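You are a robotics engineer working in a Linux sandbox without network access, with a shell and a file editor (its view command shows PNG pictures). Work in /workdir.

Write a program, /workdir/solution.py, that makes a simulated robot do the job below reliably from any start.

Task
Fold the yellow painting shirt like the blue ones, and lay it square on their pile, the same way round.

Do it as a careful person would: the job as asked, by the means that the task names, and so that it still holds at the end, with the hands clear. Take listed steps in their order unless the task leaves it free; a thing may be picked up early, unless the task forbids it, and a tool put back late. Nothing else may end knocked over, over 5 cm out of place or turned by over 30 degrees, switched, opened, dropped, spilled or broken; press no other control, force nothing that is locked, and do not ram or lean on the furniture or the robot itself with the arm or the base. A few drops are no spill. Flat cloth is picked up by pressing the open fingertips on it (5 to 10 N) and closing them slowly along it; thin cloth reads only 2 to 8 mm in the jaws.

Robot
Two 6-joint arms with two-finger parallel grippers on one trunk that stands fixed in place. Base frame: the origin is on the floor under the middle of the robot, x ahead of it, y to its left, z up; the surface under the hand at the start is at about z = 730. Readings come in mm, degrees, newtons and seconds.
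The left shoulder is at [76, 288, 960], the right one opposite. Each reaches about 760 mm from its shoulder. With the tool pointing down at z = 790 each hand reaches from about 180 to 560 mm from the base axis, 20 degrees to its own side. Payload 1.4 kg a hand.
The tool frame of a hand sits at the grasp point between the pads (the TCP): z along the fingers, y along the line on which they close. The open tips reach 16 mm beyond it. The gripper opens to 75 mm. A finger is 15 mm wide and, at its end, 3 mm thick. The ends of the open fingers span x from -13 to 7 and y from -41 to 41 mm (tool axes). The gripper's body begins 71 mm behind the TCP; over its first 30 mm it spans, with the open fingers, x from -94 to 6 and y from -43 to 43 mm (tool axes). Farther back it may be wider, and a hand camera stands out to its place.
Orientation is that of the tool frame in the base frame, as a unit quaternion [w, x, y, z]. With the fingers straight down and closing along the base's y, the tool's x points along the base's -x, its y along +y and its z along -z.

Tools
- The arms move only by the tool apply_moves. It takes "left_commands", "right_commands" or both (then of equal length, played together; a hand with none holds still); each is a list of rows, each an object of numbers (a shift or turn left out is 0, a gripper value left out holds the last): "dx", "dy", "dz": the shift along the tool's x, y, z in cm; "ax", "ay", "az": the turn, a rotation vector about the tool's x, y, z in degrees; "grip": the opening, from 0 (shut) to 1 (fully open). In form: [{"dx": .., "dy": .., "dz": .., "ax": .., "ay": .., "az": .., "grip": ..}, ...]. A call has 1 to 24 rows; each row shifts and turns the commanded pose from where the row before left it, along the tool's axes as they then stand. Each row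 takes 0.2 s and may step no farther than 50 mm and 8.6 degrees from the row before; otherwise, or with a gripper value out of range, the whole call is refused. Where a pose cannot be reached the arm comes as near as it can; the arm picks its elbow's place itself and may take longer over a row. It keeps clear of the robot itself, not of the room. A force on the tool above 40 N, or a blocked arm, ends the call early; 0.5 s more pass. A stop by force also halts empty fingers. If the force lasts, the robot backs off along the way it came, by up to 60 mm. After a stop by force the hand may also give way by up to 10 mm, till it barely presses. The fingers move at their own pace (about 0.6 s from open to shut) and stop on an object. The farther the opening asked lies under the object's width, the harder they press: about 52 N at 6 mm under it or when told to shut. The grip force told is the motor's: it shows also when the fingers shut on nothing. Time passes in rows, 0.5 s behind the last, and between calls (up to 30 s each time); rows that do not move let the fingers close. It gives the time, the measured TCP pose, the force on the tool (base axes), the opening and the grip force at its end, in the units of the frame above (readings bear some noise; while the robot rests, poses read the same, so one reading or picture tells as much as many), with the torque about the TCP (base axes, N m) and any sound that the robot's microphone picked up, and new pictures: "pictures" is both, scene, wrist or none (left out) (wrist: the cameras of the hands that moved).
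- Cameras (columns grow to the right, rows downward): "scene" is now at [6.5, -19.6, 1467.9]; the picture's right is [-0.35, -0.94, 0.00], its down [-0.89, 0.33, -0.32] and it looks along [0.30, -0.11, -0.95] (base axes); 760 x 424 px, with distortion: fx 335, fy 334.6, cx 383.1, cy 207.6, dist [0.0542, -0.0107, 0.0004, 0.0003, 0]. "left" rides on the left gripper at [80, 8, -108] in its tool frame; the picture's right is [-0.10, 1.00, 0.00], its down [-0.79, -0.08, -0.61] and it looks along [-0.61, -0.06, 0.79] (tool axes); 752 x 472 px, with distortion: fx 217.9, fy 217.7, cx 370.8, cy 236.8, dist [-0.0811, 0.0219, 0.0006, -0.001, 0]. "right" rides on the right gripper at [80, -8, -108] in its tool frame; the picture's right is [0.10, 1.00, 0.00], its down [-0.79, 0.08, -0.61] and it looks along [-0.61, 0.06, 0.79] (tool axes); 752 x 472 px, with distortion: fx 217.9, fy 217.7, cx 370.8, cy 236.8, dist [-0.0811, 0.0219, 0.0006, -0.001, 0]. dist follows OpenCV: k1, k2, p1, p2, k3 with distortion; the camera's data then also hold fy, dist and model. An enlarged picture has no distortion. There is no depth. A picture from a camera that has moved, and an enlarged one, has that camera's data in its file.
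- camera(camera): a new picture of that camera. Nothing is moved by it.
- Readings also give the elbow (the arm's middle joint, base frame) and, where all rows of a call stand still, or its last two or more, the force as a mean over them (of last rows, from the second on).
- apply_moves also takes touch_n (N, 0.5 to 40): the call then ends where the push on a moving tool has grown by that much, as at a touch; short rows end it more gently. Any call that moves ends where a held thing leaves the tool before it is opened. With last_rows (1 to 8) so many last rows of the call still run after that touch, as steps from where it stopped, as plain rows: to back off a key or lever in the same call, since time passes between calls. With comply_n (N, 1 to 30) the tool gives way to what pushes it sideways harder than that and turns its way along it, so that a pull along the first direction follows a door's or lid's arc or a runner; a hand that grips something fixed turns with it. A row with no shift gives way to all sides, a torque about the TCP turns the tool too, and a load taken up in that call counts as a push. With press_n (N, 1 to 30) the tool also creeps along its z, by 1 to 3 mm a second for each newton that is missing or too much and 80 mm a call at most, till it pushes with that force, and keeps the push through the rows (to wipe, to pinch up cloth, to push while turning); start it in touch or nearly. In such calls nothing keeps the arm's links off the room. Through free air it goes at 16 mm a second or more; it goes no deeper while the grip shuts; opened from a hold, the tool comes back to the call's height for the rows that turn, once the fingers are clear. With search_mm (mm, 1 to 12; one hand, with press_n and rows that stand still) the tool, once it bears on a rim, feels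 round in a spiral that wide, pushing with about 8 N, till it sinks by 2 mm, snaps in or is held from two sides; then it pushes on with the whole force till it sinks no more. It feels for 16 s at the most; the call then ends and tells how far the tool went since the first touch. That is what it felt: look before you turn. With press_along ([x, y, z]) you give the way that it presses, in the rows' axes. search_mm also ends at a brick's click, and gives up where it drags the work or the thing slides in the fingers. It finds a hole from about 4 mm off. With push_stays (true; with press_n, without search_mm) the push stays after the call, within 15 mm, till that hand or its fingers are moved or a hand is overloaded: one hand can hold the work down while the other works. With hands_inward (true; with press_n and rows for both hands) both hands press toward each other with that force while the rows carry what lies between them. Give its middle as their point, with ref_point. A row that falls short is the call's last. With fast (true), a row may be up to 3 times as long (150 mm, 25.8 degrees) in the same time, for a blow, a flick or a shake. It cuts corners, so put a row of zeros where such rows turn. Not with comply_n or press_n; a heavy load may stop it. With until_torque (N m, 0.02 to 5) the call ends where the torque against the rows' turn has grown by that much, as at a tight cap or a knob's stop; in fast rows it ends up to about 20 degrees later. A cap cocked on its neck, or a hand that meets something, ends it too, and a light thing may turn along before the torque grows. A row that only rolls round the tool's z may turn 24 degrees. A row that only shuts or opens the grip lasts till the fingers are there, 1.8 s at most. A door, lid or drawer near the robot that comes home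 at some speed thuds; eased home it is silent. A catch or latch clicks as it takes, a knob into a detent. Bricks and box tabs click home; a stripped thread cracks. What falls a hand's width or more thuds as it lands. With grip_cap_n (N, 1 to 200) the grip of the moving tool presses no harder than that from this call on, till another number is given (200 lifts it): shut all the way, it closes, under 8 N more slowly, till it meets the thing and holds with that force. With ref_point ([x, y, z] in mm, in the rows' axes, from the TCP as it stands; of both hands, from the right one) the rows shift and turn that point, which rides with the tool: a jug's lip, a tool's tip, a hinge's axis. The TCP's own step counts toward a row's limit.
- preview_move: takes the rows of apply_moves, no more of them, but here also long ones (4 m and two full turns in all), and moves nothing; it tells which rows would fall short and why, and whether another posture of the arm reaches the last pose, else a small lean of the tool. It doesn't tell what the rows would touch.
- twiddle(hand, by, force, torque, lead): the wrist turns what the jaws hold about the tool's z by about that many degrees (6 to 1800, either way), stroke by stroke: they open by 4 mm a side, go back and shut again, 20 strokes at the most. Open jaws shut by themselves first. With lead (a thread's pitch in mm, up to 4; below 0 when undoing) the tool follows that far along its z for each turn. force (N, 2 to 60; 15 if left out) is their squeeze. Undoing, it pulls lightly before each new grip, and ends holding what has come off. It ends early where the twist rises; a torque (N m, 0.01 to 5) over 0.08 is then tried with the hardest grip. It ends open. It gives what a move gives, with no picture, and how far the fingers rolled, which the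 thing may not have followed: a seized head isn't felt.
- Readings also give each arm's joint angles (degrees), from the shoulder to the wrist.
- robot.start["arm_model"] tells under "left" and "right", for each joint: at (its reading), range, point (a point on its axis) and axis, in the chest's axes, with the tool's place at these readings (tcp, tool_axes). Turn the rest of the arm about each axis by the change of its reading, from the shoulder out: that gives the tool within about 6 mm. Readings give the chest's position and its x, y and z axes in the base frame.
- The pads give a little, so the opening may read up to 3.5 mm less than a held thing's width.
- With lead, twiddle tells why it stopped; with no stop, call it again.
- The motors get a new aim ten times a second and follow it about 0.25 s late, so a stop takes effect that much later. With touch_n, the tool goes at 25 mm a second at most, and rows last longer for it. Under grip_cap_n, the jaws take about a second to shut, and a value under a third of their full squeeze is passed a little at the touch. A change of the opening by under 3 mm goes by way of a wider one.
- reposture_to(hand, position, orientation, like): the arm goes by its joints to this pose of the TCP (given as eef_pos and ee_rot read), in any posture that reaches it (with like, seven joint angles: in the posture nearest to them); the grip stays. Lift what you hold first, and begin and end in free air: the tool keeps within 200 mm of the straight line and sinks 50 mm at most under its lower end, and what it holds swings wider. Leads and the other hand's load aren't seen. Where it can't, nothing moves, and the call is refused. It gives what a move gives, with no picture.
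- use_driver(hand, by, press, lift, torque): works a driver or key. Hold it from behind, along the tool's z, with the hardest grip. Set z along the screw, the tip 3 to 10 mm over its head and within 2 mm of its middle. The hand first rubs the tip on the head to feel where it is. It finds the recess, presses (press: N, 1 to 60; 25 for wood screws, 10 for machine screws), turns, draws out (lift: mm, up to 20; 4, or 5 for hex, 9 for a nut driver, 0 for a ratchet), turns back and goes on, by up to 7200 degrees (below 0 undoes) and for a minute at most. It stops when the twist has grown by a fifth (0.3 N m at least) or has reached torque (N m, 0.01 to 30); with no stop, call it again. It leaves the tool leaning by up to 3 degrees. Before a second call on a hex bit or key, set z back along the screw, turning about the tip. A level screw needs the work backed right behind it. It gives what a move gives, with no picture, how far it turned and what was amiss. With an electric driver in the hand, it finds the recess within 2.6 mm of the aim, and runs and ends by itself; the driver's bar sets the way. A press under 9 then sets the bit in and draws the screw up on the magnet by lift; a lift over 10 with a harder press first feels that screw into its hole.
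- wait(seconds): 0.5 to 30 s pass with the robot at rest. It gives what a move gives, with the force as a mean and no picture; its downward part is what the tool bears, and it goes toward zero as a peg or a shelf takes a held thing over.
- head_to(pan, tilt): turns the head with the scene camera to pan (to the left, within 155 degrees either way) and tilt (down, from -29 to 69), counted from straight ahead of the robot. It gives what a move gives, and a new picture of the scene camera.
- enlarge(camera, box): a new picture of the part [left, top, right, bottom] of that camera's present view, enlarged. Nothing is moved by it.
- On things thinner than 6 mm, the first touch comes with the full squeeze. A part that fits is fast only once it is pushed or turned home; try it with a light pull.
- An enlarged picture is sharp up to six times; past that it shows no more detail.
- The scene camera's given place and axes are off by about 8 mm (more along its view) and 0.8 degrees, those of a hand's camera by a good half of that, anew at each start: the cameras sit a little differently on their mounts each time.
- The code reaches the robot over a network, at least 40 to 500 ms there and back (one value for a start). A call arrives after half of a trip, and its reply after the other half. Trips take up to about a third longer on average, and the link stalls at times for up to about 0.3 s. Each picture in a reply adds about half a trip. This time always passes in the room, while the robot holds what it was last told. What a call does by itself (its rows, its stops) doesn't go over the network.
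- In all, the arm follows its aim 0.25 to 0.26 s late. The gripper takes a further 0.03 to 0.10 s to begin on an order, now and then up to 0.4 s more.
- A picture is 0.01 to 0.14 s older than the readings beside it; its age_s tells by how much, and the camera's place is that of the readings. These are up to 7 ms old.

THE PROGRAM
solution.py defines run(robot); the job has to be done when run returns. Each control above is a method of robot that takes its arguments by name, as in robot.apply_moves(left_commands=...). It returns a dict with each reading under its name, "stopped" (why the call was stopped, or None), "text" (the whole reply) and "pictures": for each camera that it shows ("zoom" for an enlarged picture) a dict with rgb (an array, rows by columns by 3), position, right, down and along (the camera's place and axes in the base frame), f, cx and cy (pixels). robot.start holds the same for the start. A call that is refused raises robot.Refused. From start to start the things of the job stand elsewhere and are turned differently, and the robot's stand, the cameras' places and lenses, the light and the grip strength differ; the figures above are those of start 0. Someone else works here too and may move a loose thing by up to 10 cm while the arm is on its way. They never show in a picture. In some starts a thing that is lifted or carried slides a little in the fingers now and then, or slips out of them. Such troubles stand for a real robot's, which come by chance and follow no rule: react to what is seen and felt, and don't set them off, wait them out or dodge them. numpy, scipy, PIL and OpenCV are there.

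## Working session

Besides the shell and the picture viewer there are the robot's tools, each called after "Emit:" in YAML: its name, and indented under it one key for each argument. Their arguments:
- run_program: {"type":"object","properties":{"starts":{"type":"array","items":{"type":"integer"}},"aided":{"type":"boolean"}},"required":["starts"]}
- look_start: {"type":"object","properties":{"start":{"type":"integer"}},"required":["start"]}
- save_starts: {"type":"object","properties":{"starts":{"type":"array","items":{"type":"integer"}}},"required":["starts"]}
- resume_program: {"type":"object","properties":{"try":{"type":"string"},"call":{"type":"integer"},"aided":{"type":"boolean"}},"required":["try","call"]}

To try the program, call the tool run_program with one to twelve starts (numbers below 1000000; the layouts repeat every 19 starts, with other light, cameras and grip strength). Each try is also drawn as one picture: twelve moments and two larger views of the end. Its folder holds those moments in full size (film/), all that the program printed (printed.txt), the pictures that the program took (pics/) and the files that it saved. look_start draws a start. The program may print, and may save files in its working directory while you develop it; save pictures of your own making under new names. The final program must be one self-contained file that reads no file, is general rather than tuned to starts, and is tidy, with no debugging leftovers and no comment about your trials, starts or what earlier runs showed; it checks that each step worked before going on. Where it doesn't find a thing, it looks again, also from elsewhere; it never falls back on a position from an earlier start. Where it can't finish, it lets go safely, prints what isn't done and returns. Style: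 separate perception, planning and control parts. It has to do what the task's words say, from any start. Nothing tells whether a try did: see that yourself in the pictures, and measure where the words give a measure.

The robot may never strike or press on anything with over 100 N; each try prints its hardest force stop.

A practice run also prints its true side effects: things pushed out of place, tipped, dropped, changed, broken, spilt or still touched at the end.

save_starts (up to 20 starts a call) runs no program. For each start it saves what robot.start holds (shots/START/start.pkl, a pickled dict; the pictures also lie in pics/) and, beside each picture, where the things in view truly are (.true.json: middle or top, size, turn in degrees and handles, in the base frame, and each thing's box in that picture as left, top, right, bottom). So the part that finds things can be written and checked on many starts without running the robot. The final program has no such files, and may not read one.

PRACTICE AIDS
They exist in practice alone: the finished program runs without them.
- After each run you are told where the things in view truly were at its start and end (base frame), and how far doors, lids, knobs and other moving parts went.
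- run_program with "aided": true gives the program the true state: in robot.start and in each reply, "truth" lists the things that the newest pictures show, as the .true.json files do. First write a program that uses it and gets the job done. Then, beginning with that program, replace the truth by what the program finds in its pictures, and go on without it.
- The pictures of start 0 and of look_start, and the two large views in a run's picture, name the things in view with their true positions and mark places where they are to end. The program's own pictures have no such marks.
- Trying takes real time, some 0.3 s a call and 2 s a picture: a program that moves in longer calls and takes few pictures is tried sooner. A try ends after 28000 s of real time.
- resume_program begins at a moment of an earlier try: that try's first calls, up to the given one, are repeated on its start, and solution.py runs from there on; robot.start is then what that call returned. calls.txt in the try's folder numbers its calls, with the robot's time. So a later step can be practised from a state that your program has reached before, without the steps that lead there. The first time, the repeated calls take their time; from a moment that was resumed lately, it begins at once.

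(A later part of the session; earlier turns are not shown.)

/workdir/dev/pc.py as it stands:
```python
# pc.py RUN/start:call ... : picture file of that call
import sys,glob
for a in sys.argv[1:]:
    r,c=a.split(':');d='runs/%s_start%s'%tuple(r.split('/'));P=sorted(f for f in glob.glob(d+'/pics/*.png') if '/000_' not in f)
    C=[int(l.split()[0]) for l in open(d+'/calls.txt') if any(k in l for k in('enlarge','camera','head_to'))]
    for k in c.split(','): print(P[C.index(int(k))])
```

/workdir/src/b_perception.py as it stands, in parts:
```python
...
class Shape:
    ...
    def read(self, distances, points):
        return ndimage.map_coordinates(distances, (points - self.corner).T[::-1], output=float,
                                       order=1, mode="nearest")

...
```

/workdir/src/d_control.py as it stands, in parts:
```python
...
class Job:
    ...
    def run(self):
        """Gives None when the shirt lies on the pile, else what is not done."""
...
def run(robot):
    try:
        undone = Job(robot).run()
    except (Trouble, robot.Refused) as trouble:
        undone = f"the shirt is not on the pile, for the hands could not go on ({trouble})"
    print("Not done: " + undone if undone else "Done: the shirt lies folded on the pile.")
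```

View /workdir/pics/m2.png

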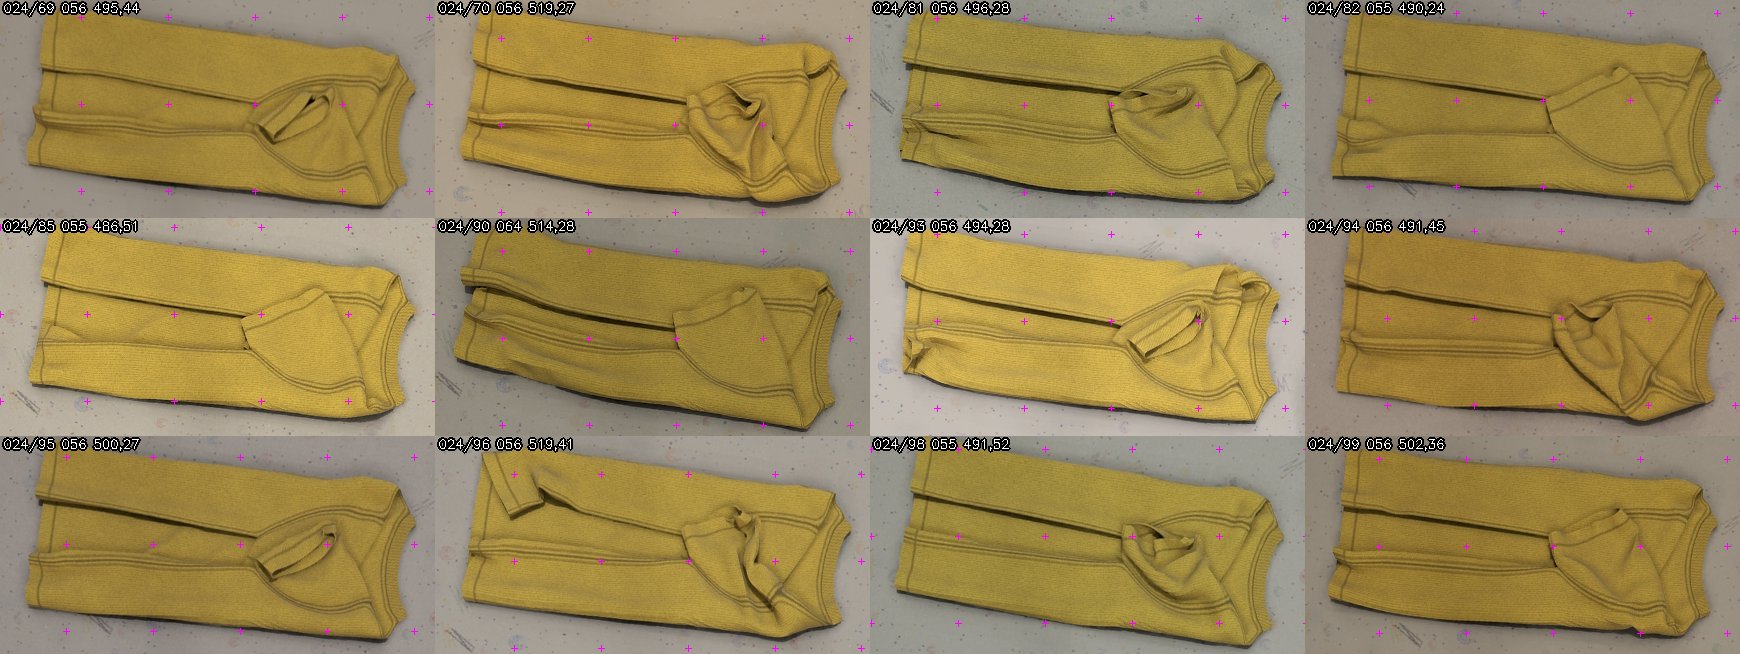

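View /workdir/pics/m1.png

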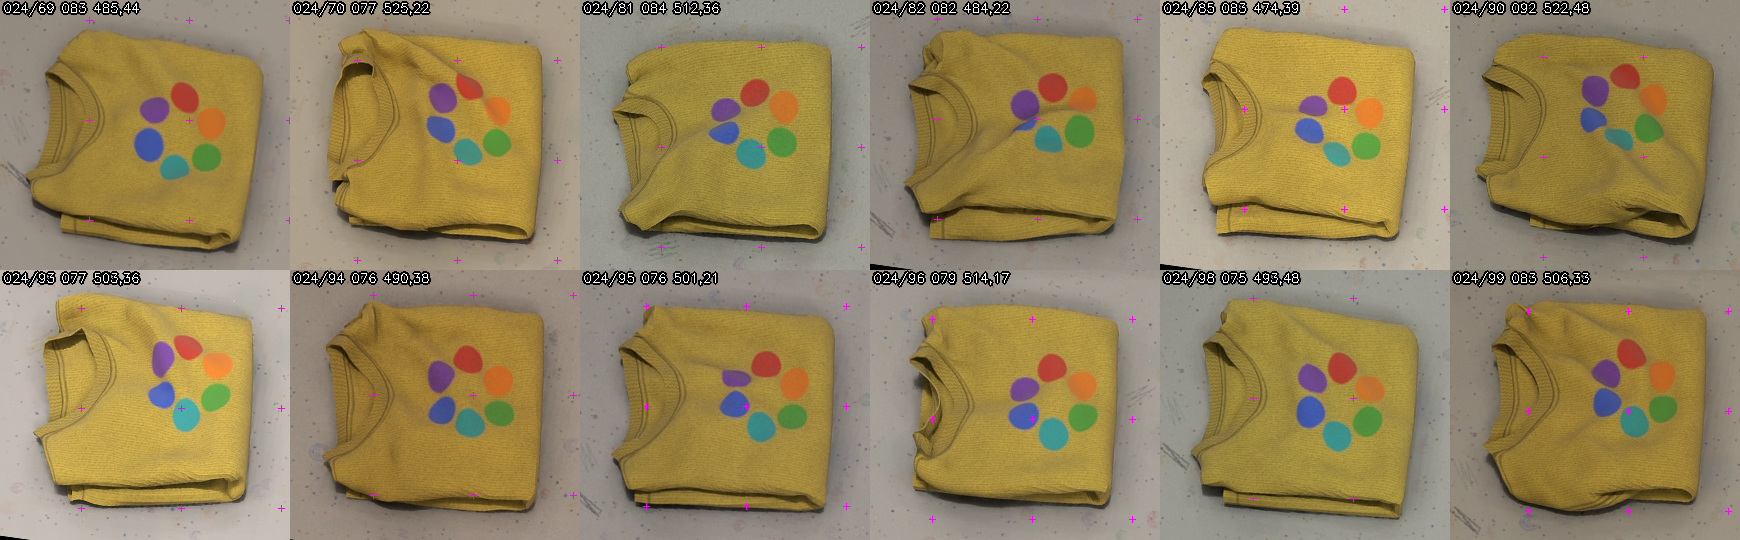

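View /workdir/pics/m.png

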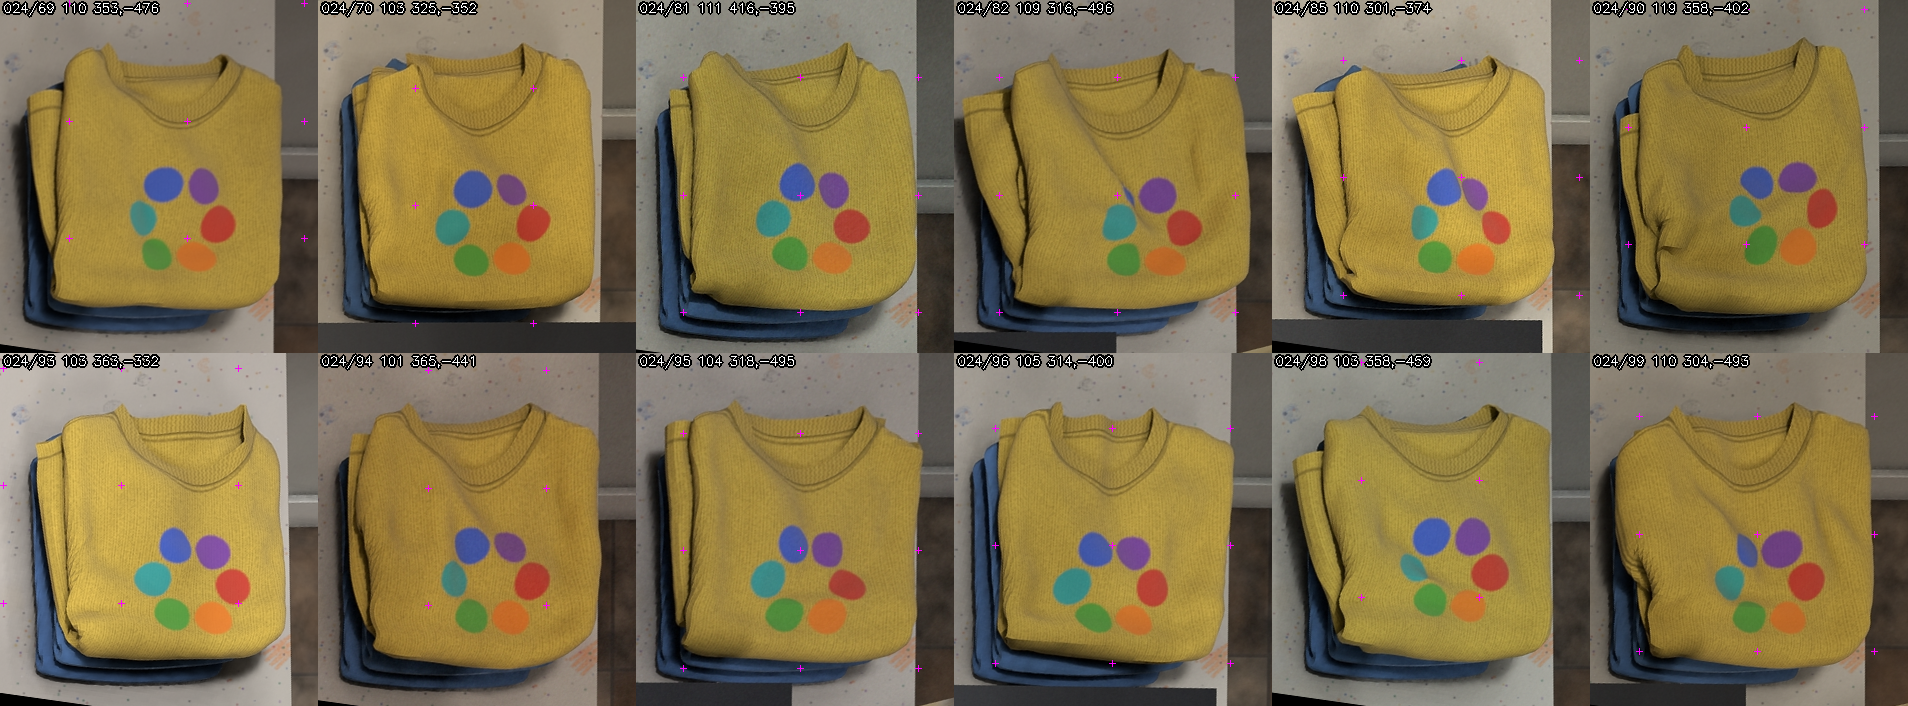

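```bash
cd /workdir; cat > dev/held.py <<'E'
# held.py RUN hold(1-4) l|r starts
import sys,re,subprocess
r,k,h=sys.argv[1:4]
for s in sys.argv[4:]:
    n=int(re.findall(r'HELD (\d+)',open(f'runs/{r}_start{s}/log.txt').read())[int(k)-1])
    sys.stdout.flush();subprocess.run(['python3','dev/pc.py',f'{r}/{s}:{n-(h=="l")}'])
E
cat > dev/cr.py <<'E'
import sys,cv2,numpy as np
# cr.py cols scale x0 y0 x1 y1 files (hand pictures, turned upright)
cols=int(sys.argv[1]);sc=float(sys.argv[2]);x0,y0,x1,y1=map(int,sys.argv[3:7]);out=[]
for f in sys.argv[7:]:
    c=cv2.resize(cv2.imread(f)[y0:y1,x0:x1][::-1,::-1],None,fx=sc,fy=sc,interpolation=cv2.INTER_AREA);lab=f.split('/')[1].split('start')[-1]
    cv2.putText(c,lab,(3,12),0,.42,(0,0,0),3);cv2.putText(c,lab,(3,12),0,.42,(255,255,255),1);out.append(c)
while len(out)%cols: out.append(out[0]*0)
cv2.imwrite('/workdir/pics/m.png',np.vstack([np.hstack(out[i:i+cols]) for i in range(0,len(out),cols)]))
E
S="69 70 81 82 85 90 93 94 95 96 98 99"; python3 dev/cr.py 6 0.85 200 60 560 320 $(python3 dev/held.py 024 2 l $S) $(python3 dev/held.py 024 2 r $S)
```

```text
(no output)
```

View /workdir/pics/m.png

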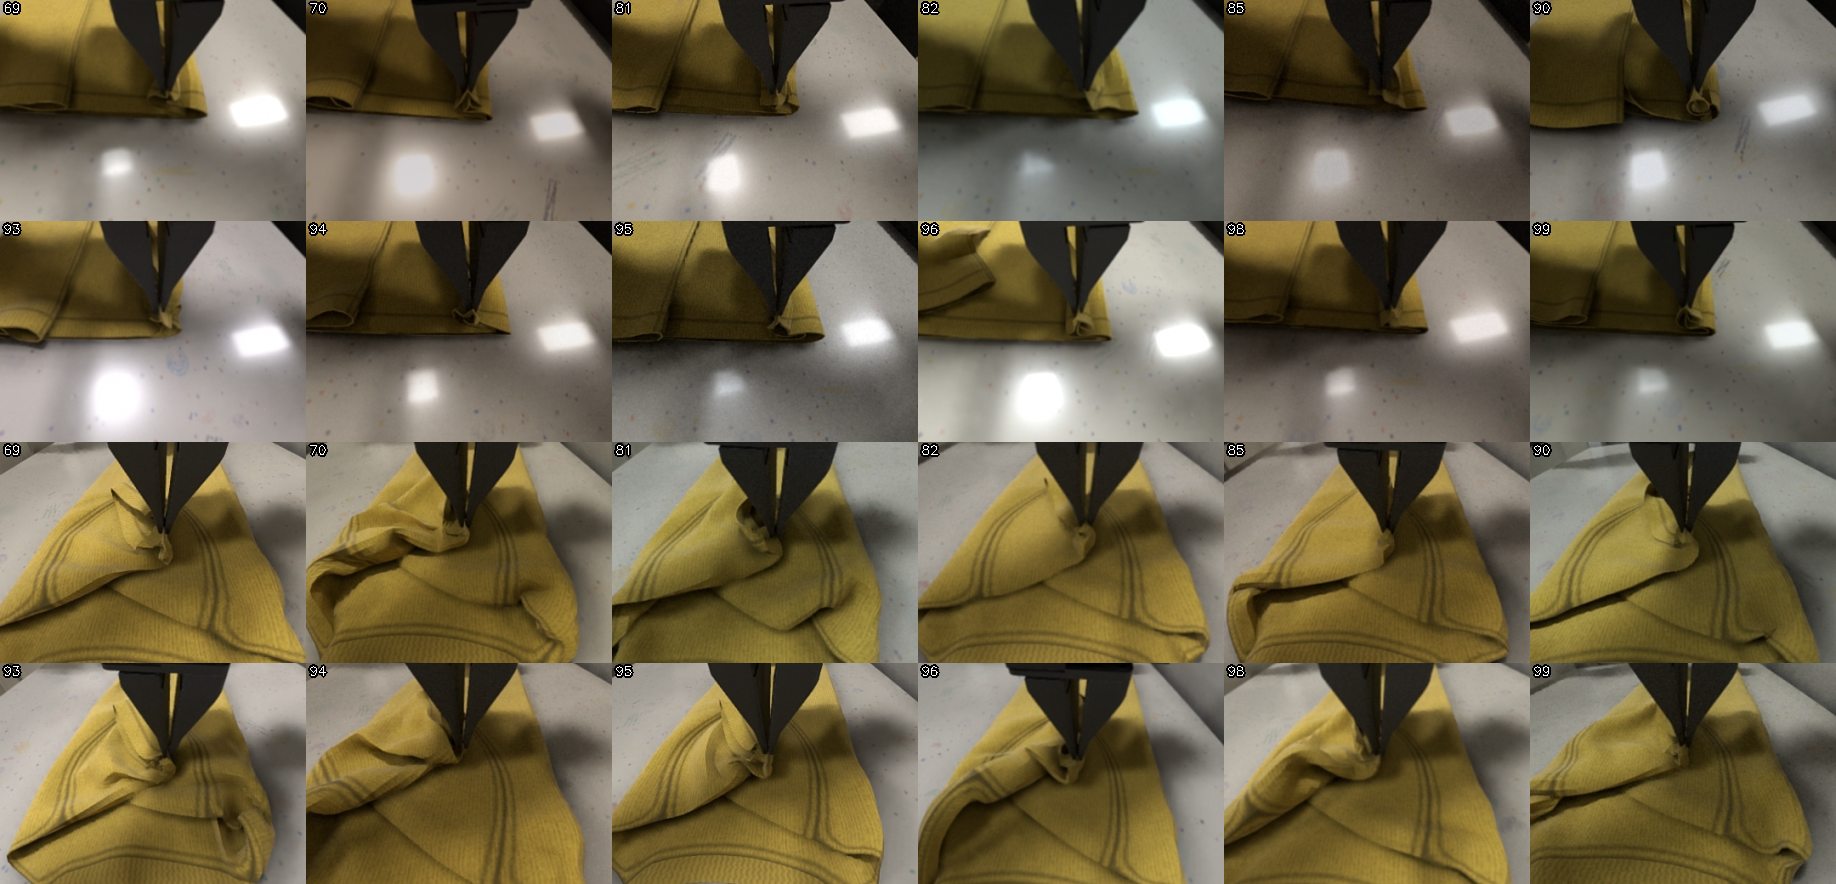

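```bash
cd /workdir && ls && ls src && wc -l src/* && cat dev/build.sh dev/var.py dev/tail.py
```

```text
dev
pics
runs
shots
solution.py
src
src_F
src_P1
src_P2
start0
a_head.py
b_perception.py
c_planning.py
d_control.py
  115 src/a_head.py
  276 src/b_perception.py
  436 src/c_planning.py
  363 src/d_control.py
 1190 total
cd /workdir; cat src/a_head.py src/b_perception.py src/c_planning.py src/d_control.py > solution.py
if [ "$1" != final ]; then cat dev/tail.py dev/var.py >> solution.py; fi
_A={}
_B=dict(SHOULDER_STROKES={'left':(-45,-10),'right':(-44,24)})
_C=dict(SHOULDER_STROKES={'left':(-45,-10),'right':(-44,24)},COLLAR_INSETS={'left':(-36,-7),'right':(-36,17)},SHOULDER_YAWS={'left':(85,95),'right':(125,75)})
_VARIANTS={0:_A,1:_B,4:_C,5:_A,6:_B,9:_C,12:_B,13:_A,14:_C,17:_A,18:_B,3:_C}


# ---------------- development wrapper
np.set_printoptions(precision=1,suppress=True,linewidth=200)
_LOG=[]
def _log(*a): _LOG.append(' '.join(map(str,a)))
_HEM=[(174.5,-93.5),(185,96),(240.5,8.5),(258.5,13.5),(209,-4),(258,85.5),(198.5,-24),(189,70.5),(230,50.5),(187.5,108),(219,135.5),(212.5,54),(215,-93),(183,181),(241,28.5),(177.5,41.5),(274,91),(229.5,170),(249,53)]
class _Spy:
    def __init__(s,r): s.r=r;s.start=r.start;s.Refused=r.Refused;s.n=0;s.T=[]
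    def __getattr__(s,name):
        def f(**k):
            import sys
            r=getattr(s.r,name)(**k);s.n+=1;fr=sys._getframe(1);tags=[]
            while fr and len(tags)<7: tags.append(fr.f_code.co_name);fr=fr.f_back
            tags=[t for t in tags if t not in('play','go_through','follow','run','<dictcomp>','<genexpr>','<listcomp>','_pr','_l','_s')][:2]
            if name=='apply_moves':
                _log(s.n,'%.0fs'%r['t'],'/'.join(tags),*[f"| {h[0]} {np.round(r[h+'_eef_pos'])} F{np.round(r[h+'_contact_force'])} w{r[h+'_width']}" for h in BOTH if h+'_commands' in k])
                for l in r['text'].split('\n'):
                    if not l.startswith(('t:','left_','right_','chest','head pan','right joints','left joints','pictures','stops so far')): _log('      >',l[:200])
            if name=='enlarge':
                for t in r.get('truth',[]):
                    if 'yellow' in t['name']: s.T.append((s.n,t,[(u['centre'][:2],u['yaw']) for u in r['truth'] if 'folded' in u['name'] and u['centre'][2]>750]))
            return r
        return f
def _wrap(name,show):
    g=globals()[name]
    def f(*a,**k):
        r=g(*a,**k);_log('    ',name,show(r,*a));return r
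    globals()[name]=f
_wrap('locate_hand',lambda r,v,g,*a:'%s %s q%.2f'%(r[0].tip-g.tip,Rotation.from_matrix(r[0].axes@g.axes.T).as_rotvec(degrees=True),r[1]))
_wrap('fit_rectangle',lambda r,s,*a:'%s %s h%.1f %.0fx%.0f'%('Y' if s.hue==YELLOW_HUE else 'B',r.origin,r.heading,r.length,r.width))
_wrap('fit_cut',lambda r,*a:'%s h%.1f s%.3f q%.2f'%(r[0].origin,r[0].heading,r[1],r[2]))
_wrap('camera_shift',lambda r,*a:r)
_survey=Job.survey
_STATE=None
def _s(self,*a):
    global _STATE
    r=self.rig
    if _STATE:
        r.scene_shift=np.array(_STATE[0])
        for h,v in zip(BOTH,_STATE[1]): e=r.errors[h];e.causes,e.camera=map(np.array,v);e.known=True;e.spread=np.diag([.2]*6+[1]*3)**2
        _STATE=None
    v=_survey(self,*a)
    try: _log('_STATE=',[r.scene_shift.round(1).tolist(),[[e.causes.round(2).tolist(),e.camera.round(1).tolist()] for e in r.errors.values()]])
    except Exception: pass
    if v: _log('SURVEY',r.robot.n,v.stage)
    return v
Job.survey=_s
_lg=Rig.let_go;_PICS=True
def _l(self,*a,**k):
    if _PICS:
        for h in BOTH: self.robot.camera(camera=h)
        _log('HELD',self.robot.n)
    return _lg(self,*a,**k)
Rig.let_go=_l
_pd=Rig.put_down
def _p(self):
    import sys;_log('TROUBLE',sys.exc_info()[1]);return _pd(self)
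Rig.put_down=_p
_SEEN=[];_sight=Rig.sight;_lh=locate_hand;_CUR={}
def _sg(self,hand,shape,pressed=None):
    _CUR.update(q=self.reply[hand+'_joint angles'],hand=hand,shape=shape,read=self.read(hand),pressed=pressed);return _sight(self,hand,shape)
def locate_hand(view,guess,shape,balls,doubt):
    r=_lh(view,guess,shape,balls,doubt);v=dict(view.__dict__);v['rgb']=cv2.imencode('.png',view.rgb)[1]
    _SEEN.append(dict(q=_CUR['q'],hand=_CUR['hand'],pressed=_CUR['pressed'],read=(_CUR['read'].tip,_CUR['read'].axes),view=v,guess=(guess.tip,guess.axes),shape=(shape.hue,shape.heights,[shape.outline],shape.holes),balls=balls,doubt=doubt));return r
Rig.sight=_sg
_pf=Rig.touch
def _pr(self,grips,*a):
    r=_pf(self,grips,*a);_log('     miss',*[(self.true(h).tip-k.tip) for h,k in grips.items()],'elbow',*[self.reply[h+'_joint angles'][3] for h in grips]);return r
Rig.touch=_pr
_wrap('fit_trailing',lambda r,g,rim:'%s n%d %s'%(r,len(rim),(g.origin,round(g.heading,1),round(g.length),round(g.width))))
_wrap('recognise_shirt',lambda r,*a:r and (r.stage,int(r.shape.area)))
_run=run
def run(robot):
    import pickle,traceback
    y=[t for t in robot.start.get('truth',[]) if 'yellow' in t['name']]
    if y:
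        lay=int(np.linalg.norm(np.array(_HEM)-np.mean(y[0]['own_corners'][:2],0)[:2],axis=1).argmin());v=_VARIANTS.get(lay,{});globals().update(v);_log('layout',lay,v)
    spy=_Spy(robot)
    try: _run(spy)
    except Exception: _log(traceback.format_exc());print(traceback.format_exc()[-300:])
    finally:
        if hasattr(robot,'twiddle'): open('log.txt','w').write('\n'.join(_LOG)+'\n');pickle.dump(spy.T,open('truth.pkl','wb'));pickle.dump(_SEEN,open('seen.pkl','wb'))
```

```bash
cd /workdir && cat src/*1* src/*2* 2>/dev/null | head -700
```

```text
(no output)
```

```bash
cd /workdir && cat src/a_head.py src/b_perception.py
```

```text
"""Fold the yellow shirt like the blue ones and lay it square on their pile.

The job takes four holds, each with both hands:
1. The shirt is lifted by its right fold line and laid out face down, that side on its back.
2. The other side is turned onto the back, which leaves a strip.
3. The shoulders are turned over onto the hem, which leaves a packet, collar and print on top.
4. The packet is taken by its fold and drawn onto the pile.
Before each hold the hands clear the view, and what is seen of the shirt decides what comes next.

Lengths are in mm and angles in degrees, in the base frame unless said otherwise.
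"""
from contextlib import suppress
from dataclasses import dataclass, field, replace
from itertools import product

import cv2
import numpy as np
from scipy import ndimage
from scipy.optimize import least_squares
from scipy.spatial.transform import Rotation, Slerp

LEFT, RIGHT = "left", "right"
BOTH = (LEFT, RIGHT)

TABLE_Z = 730.0
CLOTH_Z = TABLE_Z + 2
PILE_TOP = TABLE_Z + 42

# The plate that carries the arms, as two opposite corners.
PLATE = np.array([[-60.0, -400.0, 868.0], [160.0, 400.0, 893.0]])

# The left half of the shirt's cut: distance from the hem, distance from the middle line.
HALF_CUT = np.array([(0, 166.5), (264, 166.5), (248, 204), (340, 262), (400, 163),
                     (436, 70), (451, 54), (439, 32), (435, 0)])
SHIRT_CUT = np.vstack([HALF_CUT, HALF_CUT[-2::-1] * [1, -1]])


class Trouble(Exception):
    """A step did not come out as it should."""


# ======================================================================================
# Geometry
# ======================================================================================

def unit(angle):
    """The horizontal direction with this heading."""
    return np.array([np.cos(np.radians(angle)), np.sin(np.radians(angle))])


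def heading_of(vector):
    return float(np.degrees(np.arctan2(vector[1], vector[0])))


def wrap(angle):
    return (angle + 180) % 360 - 180


def at(point, z):
    return np.array([point[0], point[1], z], float)


@dataclass
class Frame:
    """A place and a heading on the table; coordinates are (along, to the left)."""
    origin: np.ndarray
    heading: float

    @property
    def axes(self):
        return np.array([unit(self.heading), unit(self.heading + 90)])

    def to_base(self, points):
        return self.origin + np.asarray(points, float) @ self.axes

    def to_own(self, points):
        return (np.asarray(points, float) - self.origin) @ self.axes.T


@dataclass
class Rectangle(Frame):
    """A frame in the middle of something oblong."""
    length: float
    width: float

    def beyond(self, points):
        """How far points lie outside the sides; below zero inside."""
        return (abs(self.to_own(points)) - [self.length / 2, self.width / 2]).max(-1)

    def surroundings(self, margin):
        half = np.array([self.length, self.width]) / 2 + margin
        return self.to_base(half * [(1, 1), (1, -1), (-1, -1), (-1, 1)])


TIP_IN_TOOL = np.array([-3.0, 0.0, 16.0])


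@dataclass
class Pose:
    """The point between the fingertips, and the tool's axes as columns."""
    tip: np.ndarray
    axes: np.ndarray

    @property
    def tcp(self):
        return self.tip - self.axes @ TIP_IN_TOOL

    def raised(self, height):
        return Pose(self.tip + (0, 0, height), self.axes)

    def less(self, other):
        """The shift and the turn that lead from the other pose to this."""
        return np.r_[self.tip - other.tip, Rotation.from_matrix(self.axes @ other.axes.T).as_rotvec(degrees=True)]


# ======================================================================================
# Perception
# ======================================================================================

YELLOW_HUE, BLUE_HUE = 24, 106
HUE_SPREAD = {YELLOW_HUE: 7, BLUE_HUE: 10}


class View:
    """A picture together with its camera."""

    def __init__(self, picture):
        self.rgb = np.ascontiguousarray(picture["rgb"], np.uint8)
        self.position = np.array(picture["position"], float)
        self.axes = np.array([picture[name] for name in ("right", "down", "along")], float)
        self.matrix = np.array([[picture["f"], 0, picture["cx"]],
                                [0, picture.get("fy", picture["f"]), picture["cy"]], [0, 0, 1]])
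        self.distortion = np.array(picture.get("dist", np.zeros(5)), float)

    def rays(self, pixels):
        flat = cv2.undistortPointsIter(np.asarray(pixels, float).reshape(-1, 1, 2), self.matrix,
                                       self.distortion, None, None, (3, 50, 1e-8))[:, 0]
        rays = np.c_[flat, np.ones(len(flat))] @ self.axes
        return rays / np.linalg.norm(rays, axis=1, keepdims=True)

    def pixels(self, points):
        own = (np.asarray(points, float) - self.position) @ self.axes.T
        return cv2.projectPoints(own, np.zeros(3), np.zeros(3), self.matrix, self.distortion)[0][:, 0]

    def on_level(self, pixels, z):
        return hit_level(self.position, self.rays(pixels), z)

    def colour_edges(self, hue):
        """The closed edges, in pixels, of all cloth with this hue."""
        fine = cv2.resize(cv2.GaussianBlur(self.rgb, (3, 3), 0.6), None, fx=2, fy=2)
        hsv = cv2.cvtColor(fine, cv2.COLOR_RGB2HSV).astype(np.int16)
        saturation = hsv[..., 1] * (abs(hsv[..., 0] - hue) <= HUE_SPREAD[hue]) * (hsv[..., 2] > 16)
        strong = saturation[(saturation > 80) & (hsv[..., 2] > 70)]
        limit = 0.58 * np.percentile(strong, 70) if len(strong) else 255
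        mask = cv2.medianBlur((saturation > limit).astype(np.uint8), 5)
        contours = cv2.findContours(mask, cv2.RETR_LIST, cv2.CHAIN_APPROX_NONE)[0]
        return [contour[::2, 0] / 2 - 0.25 for contour in contours if len(contour) > 60]


def hit_level(position, rays, z):
    """Where rays from this position come down to the height z."""
    return position[:2] + rays[:, :2] * (z - position[2]) / np.minimum(rays[:, 2:], -0.02)


def hidden(position, points, balls):
    """Which points the plate, or any of the balls (x, y, z, radius), hides from this position."""
    lines = points - position
    with np.errstate(divide="ignore", invalid="ignore"):
        shares = (PLATE[:, None] + [[[-12]], [[12]]] - position) / lines
    behind_plate = np.maximum(shares.min(0).max(1), 0) < np.minimum(shares.max(0).min(1), 1)
    centres = balls[:, :3] - position
    share = np.clip(lines @ centres.T / (lines ** 2).sum(1, keepdims=True), 0, 1)
    miss = np.linalg.norm(share[..., None] * lines[:, None] - centres, axis=2)
    return behind_plate | (miss < balls[:, 3]).any(1)


def area_of(outline):
    return cv2.contourArea(np.asarray(outline, np.float32))


class Shape:
    """Cloth of one hue seen from above: what all the outlines share, less the holes of the print.

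    Its rim may lie at any of the heights; the print lies at the last of them.
    """

    MARGIN = 150

    def __init__(self, hue, heights, outlines, holes=()):
        self.hue, self.heights, self.holes = hue, heights, holes
        self.flat = np.ptp(heights) < 5
        self.corner = np.floor(outlines[0].min(0)) - self.MARGIN
        self.size = (np.ptp(outlines[0], axis=0) + 2 * self.MARGIN).astype(int)[::-1]
        self.grid = np.min([self.draw([outline]) for outline in outlines], 0)
        self.area = float(self.grid.sum())
        self.rim_field = self.distance_field(self.grid)
        self.print_field = self.distance_field(1 - self.draw(holes))
        rims = cv2.findContours(self.grid, cv2.RETR_EXTERNAL, cv2.CHAIN_APPROX_NONE)[0]
        self.outline = max(rims, key=len)[:, 0] + self.corner if rims else outlines[0]

    def draw(self, outlines):
        grid = np.zeros(self.size, np.uint8)
        if len(outlines):
            cv2.fillPoly(grid, [np.round(line - self.corner).astype(np.int32) for line in outlines], 1)
        return grid

    @staticmethod
    def distance_field(grid):
        outside = cv2.distanceTransform(1 - grid, cv2.DIST_L2, 5)
        inside = cv2.distanceTransform(grid, cv2.DIST_L2, 5)
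        return cv2.GaussianBlur(np.clip(outside - inside, -400, 400), (0, 0), 1.0)

    def read(self, distances, points):
        return ndimage.map_coordinates(distances, (points - self.corner).T[::-1], output=float,
                                       order=1, mode="nearest")

    def beyond(self, points):
        """How far points lie outside the rim; below zero inside."""
        return self.read(self.rim_field, points)

    def miss(self, position, rays):
        """By how much rays miss the nearest edge of the colour, be it rim or print."""
        rim = np.min([self.beyond(hit_level(position, rays, z)) for z in self.heights], 0)
        dots = self.read(self.print_field, hit_level(position, rays, self.heights[-1]))
        return np.maximum(rim, dots)

    def open_rim(self, view, balls):
        """The points of the rim where the cloth ends, rather than passes behind the robot."""
        rim = self.outline[::4]
        return rim[~hidden(view.position, np.c_[rim, np.full(len(rim), self.heights[0])], balls)]


def find_cloth(view, hue, heights):
    """The largest piece of cloth with this hue, or None."""
    edges = sorted(view.colour_edges(hue), key=area_of)
    if not edges or area_of(edges[-1]) < 800:
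        return None
    rim = edges.pop()
    holes = [view.on_level(edge, heights[-1]) for edge in edges
             if cv2.pointPolygonTest(rim.astype(np.float32), edge.mean(0), True) > 12]
    return Shape(hue, heights, [view.on_level(rim, z) for z in heights],
                 [hole for hole in holes if area_of(hole) > 150])


def fit_cut(outline, rim):
    """Lay the shirt's cut over a rim. Gives the hem's frame, the scale and the share that fits."""
    if len(rim) < 50:
        return Frame(np.zeros(2), 0), 1.0, 0.0
    cut = Shape(YELLOW_HUE, (CLOTH_Z,), [outline])

    def misfit(x):
        return np.r_[cut.beyond(Frame(x[:2], x[2]).to_own(rim) / (1 + x[3] / 100)), [x[3]] * 5]

    fits = []
    for heading in range(-135, 181, 45):
        x = np.r_[rim.mean(0) - 240 * unit(heading), heading, 0]
        for softness in (20, 2):
            fit = least_squares(misfit, x, loss="cauchy", f_scale=softness, max_nfev=30)
            x = fit.x
        fits.append(fit)
    fit = min(fits, key=lambda fit: fit.cost)
    return Frame(fit.x[:2], wrap(fit.x[2])), 1 + fit.x[3] / 100, float(np.mean(abs(fit.fun) < 6))


def fit_rectangle(shape, heading):
    """The rectangle along a shape's four sides, headed as near to this heading as may be."""
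    body = cv2.morphologyEx(shape.grid, cv2.MORPH_OPEN, cv2.getStructuringElement(cv2.MORPH_ELLIPSE, (61, 61)))
    middle, _, turn = cv2.minAreaRect(cv2.findNonZero(body if body.any() else shape.grid))
    frame = Frame(shape.corner + middle, heading + (turn - heading + 45) % 90 - 45)

    def misfit(x):
        return Rectangle(x[:2], *x[2:]).beyond(shape.outline)

    x = np.r_[frame.origin, frame.heading, 2 * np.percentile(abs(frame.to_own(shape.outline)), 90, axis=0)]
    x = least_squares(misfit, x, loss="cauchy", f_scale=5).x
    return Rectangle(x[:2], *x[2:])


def fit_trailing(guess, rim):
    """How a packet that is held by its near end trails, told by a part of its rim: along, to the left, and turned."""
    def cost(along, left, turn):
        moved = replace(guess, origin=guess.to_base((along, left)), heading=guess.heading + turn)
        off_hands = left - 0.4 * guess.length * unit(turn)[1]
        return (np.log1p((moved.beyond(rim) / 8) ** 2).sum() / 3
                + (along / 8) ** 2 + (off_hands / 8) ** 2 + (turn / 6) ** 2)

    return np.array(min(product(range(-20, 21, 4), range(-26, 27, 2), range(-15, 16)), key=lambda way: cost(*way)))


OPEN, HALF_FOLDED, STRIP, PACKET, STACKED = "open", "folded on one side", "a strip", "folded", "on the pile"

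# The cut as it lies after the first fold, and the heights of the cloth's rim at each stage.
FOLD_LINE = 96
HALF_FOLDED_CUT = np.vstack([[(0, FOLD_LINE - 4), (428, FOLD_LINE - 4)], SHIRT_CUT[5:]])
RIM_HEIGHTS = {OPEN: (CLOTH_Z,), HALF_FOLDED: (CLOTH_Z, CLOTH_Z + 4), STRIP: (CLOTH_Z + 1, CLOTH_Z + 9),
               PACKET: (CLOTH_Z + 3, CLOTH_Z + 18), STACKED: (PILE_TOP + 3, PILE_TOP + 18)}
PILE_HEIGHTS = (TABLE_Z + 8, TABLE_Z + 22, PILE_TOP - 5)


@dataclass
class Shirt:
    """The yellow shirt: how far it is folded, its shape, and its frame, which points to the collar."""
    stage: str
    shape: Shape
    frame: Frame
    view: View
    balls: np.ndarray
    scale: float = 1.0


def recognise_shirt(view, balls, pile):
    """The yellow shirt at one of its stages, or None."""
    seen = find_cloth(view, YELLOW_HUE, RIM_HEIGHTS[OPEN])
    if seen is None or seen.area < 24e3:
        return None
    if seen.area > 86e3:
        stage, cut = (OPEN, SHIRT_CUT) if seen.area > 132e3 else (HALF_FOLDED, HALF_FOLDED_CUT)
        frame, scale, fitting = fit_cut(cut, seen.open_rim(view, balls))
        outline = frame.to_base(cut * scale) if stage == OPEN and fitting > 0.95 else seen.outline
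        shape = Shape(YELLOW_HUE, RIM_HEIGHTS[stage], [outline], seen.holes)
        return Shirt(stage, shape, frame, view, balls, scale) if fitting > 0.35 else None
    on_pile = pile.beyond(seen.outline.mean(0)) < 25
    stage, heading = (STACKED, pile.heading) if on_pile else (STRIP, -90) if seen.area > 58e3 else (PACKET, 80)
    shape = find_cloth(view, YELLOW_HUE, RIM_HEIGHTS[stage])
    return Shirt(stage, shape, fit_rectangle(shape, heading), view, balls)


def camera_shift(view, read, opening):
    """How far a hand's camera sits from its stated place, in tool axes, told by the open fingertips."""
    tips = np.array([read.tcp + read.axes @ [4.4, side * (opening / 2 + 2.3), 16] for side in (-1, 1)])
    seen = []
    for column, row in view.pixels(tips).astype(int):
        patch = cv2.GaussianBlur(view.rgb[row - 30:row + 42, column - 38:column + 38].max(2), (3, 3), 0)
        finger, behind = np.percentile(patch, (4, 50))
        _, labels = cv2.connectedComponents((patch < finger + 0.35 * (behind - finger)).astype(np.uint8))
        rising = labels[-1][labels[-1] > 0]
        if not len(rising):
            return None
        rows, columns = np.nonzero(labels == np.bincount(rising).argmax())
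        if rows.min() == 0:
            return None
        seen.append([column - 38 + columns[rows <= rows.min() + 2].mean(), row - 30 + rows.min()])
    across = [np.eye(3) - np.outer(ray, ray) for ray in view.rays(seen)]
    shift = np.linalg.solve(sum(across) + 0.02 * np.eye(3),
                            sum(a @ (tip - view.position) for a, tip in zip(across, tips)))
    return read.axes.T @ shift if np.linalg.norm(shift) < 22 else None


# How far a hand may be from where it is thought to be: along x, y and z, and turned about them.
FIRST_DOUBT = np.array([30, 30, 14, 6, 6, 6])
FLAT_DOUBT = np.array([15, 15, 5, 1.5, 1.5, 1.5])
THICK_DOUBT = np.array([15, 15, 2, 0.5, 0.5, 1.5])


def locate_hand(view, guess, shape, balls, doubt):
    """The true pose of a hand, from where its camera sees a known shape; and the share that fits."""
    edges = view.colour_edges(shape.hue)
    if not edges:
        return guess, 0.0
    pixels = np.vstack(edges)[::2]
    rays = view.rays(pixels)
    ground = hit_level(view.position, rays, shape.heights[0])
    usable = ((pixels > 3).all(1) & (pixels < np.array(view.rgb.shape[1::-1]) - 4).all(1)
              & (rays[:, 2] < -0.25) & (shape.beyond(ground) < 140)
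              & ~hidden(view.position, np.c_[ground, np.full(len(ground), shape.heights[0])], balls))
    rays = rays[usable]
    if len(rays) < 60:
        return guess, 0.0
    weights = np.minimum(1, 1.3 * -rays[:, 2]) ** 1.5
    grain = 2 if shape.flat else 4

    def misfit(x):
        turn = Rotation.from_rotvec(x[3:], degrees=True).as_matrix()
        return weights * shape.miss(guess.tip + x[:3] + turn @ (view.position - guess.tip), rays @ turn.T)

    def softened(x, softness):
        misses = misfit(x)
        return np.r_[misses / np.sqrt((softness ** 2 + misses ** 2) * len(misses) / 60), x / doubt]

    shifts = [np.array([dx, dy, 0, 0, 0, 0.0]) for dx in range(-108, 109, 12) for dy in range(-108, 109, 12)]
    fits = []
    for x in [np.zeros(6)] + sorted(shifts, key=lambda x: (softened(x, 8) ** 2).sum())[:3]:
        for softness in (4 * grain, 2 * grain, grain):
            fit = least_squares(softened, x + 0.01, args=(softness,), x_scale=doubt / 4, max_nfev=25)
            x = fit.x
        fits.append(fit)
    x = min(fits, key=lambda fit: fit.cost).x
    true = Pose(guess.tip + x[:3], Rotation.from_rotvec(x[3:], degrees=True).as_matrix() @ guess.axes)
    return true, float(np.mean(abs(misfit(x)) < 2 * grain))
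```

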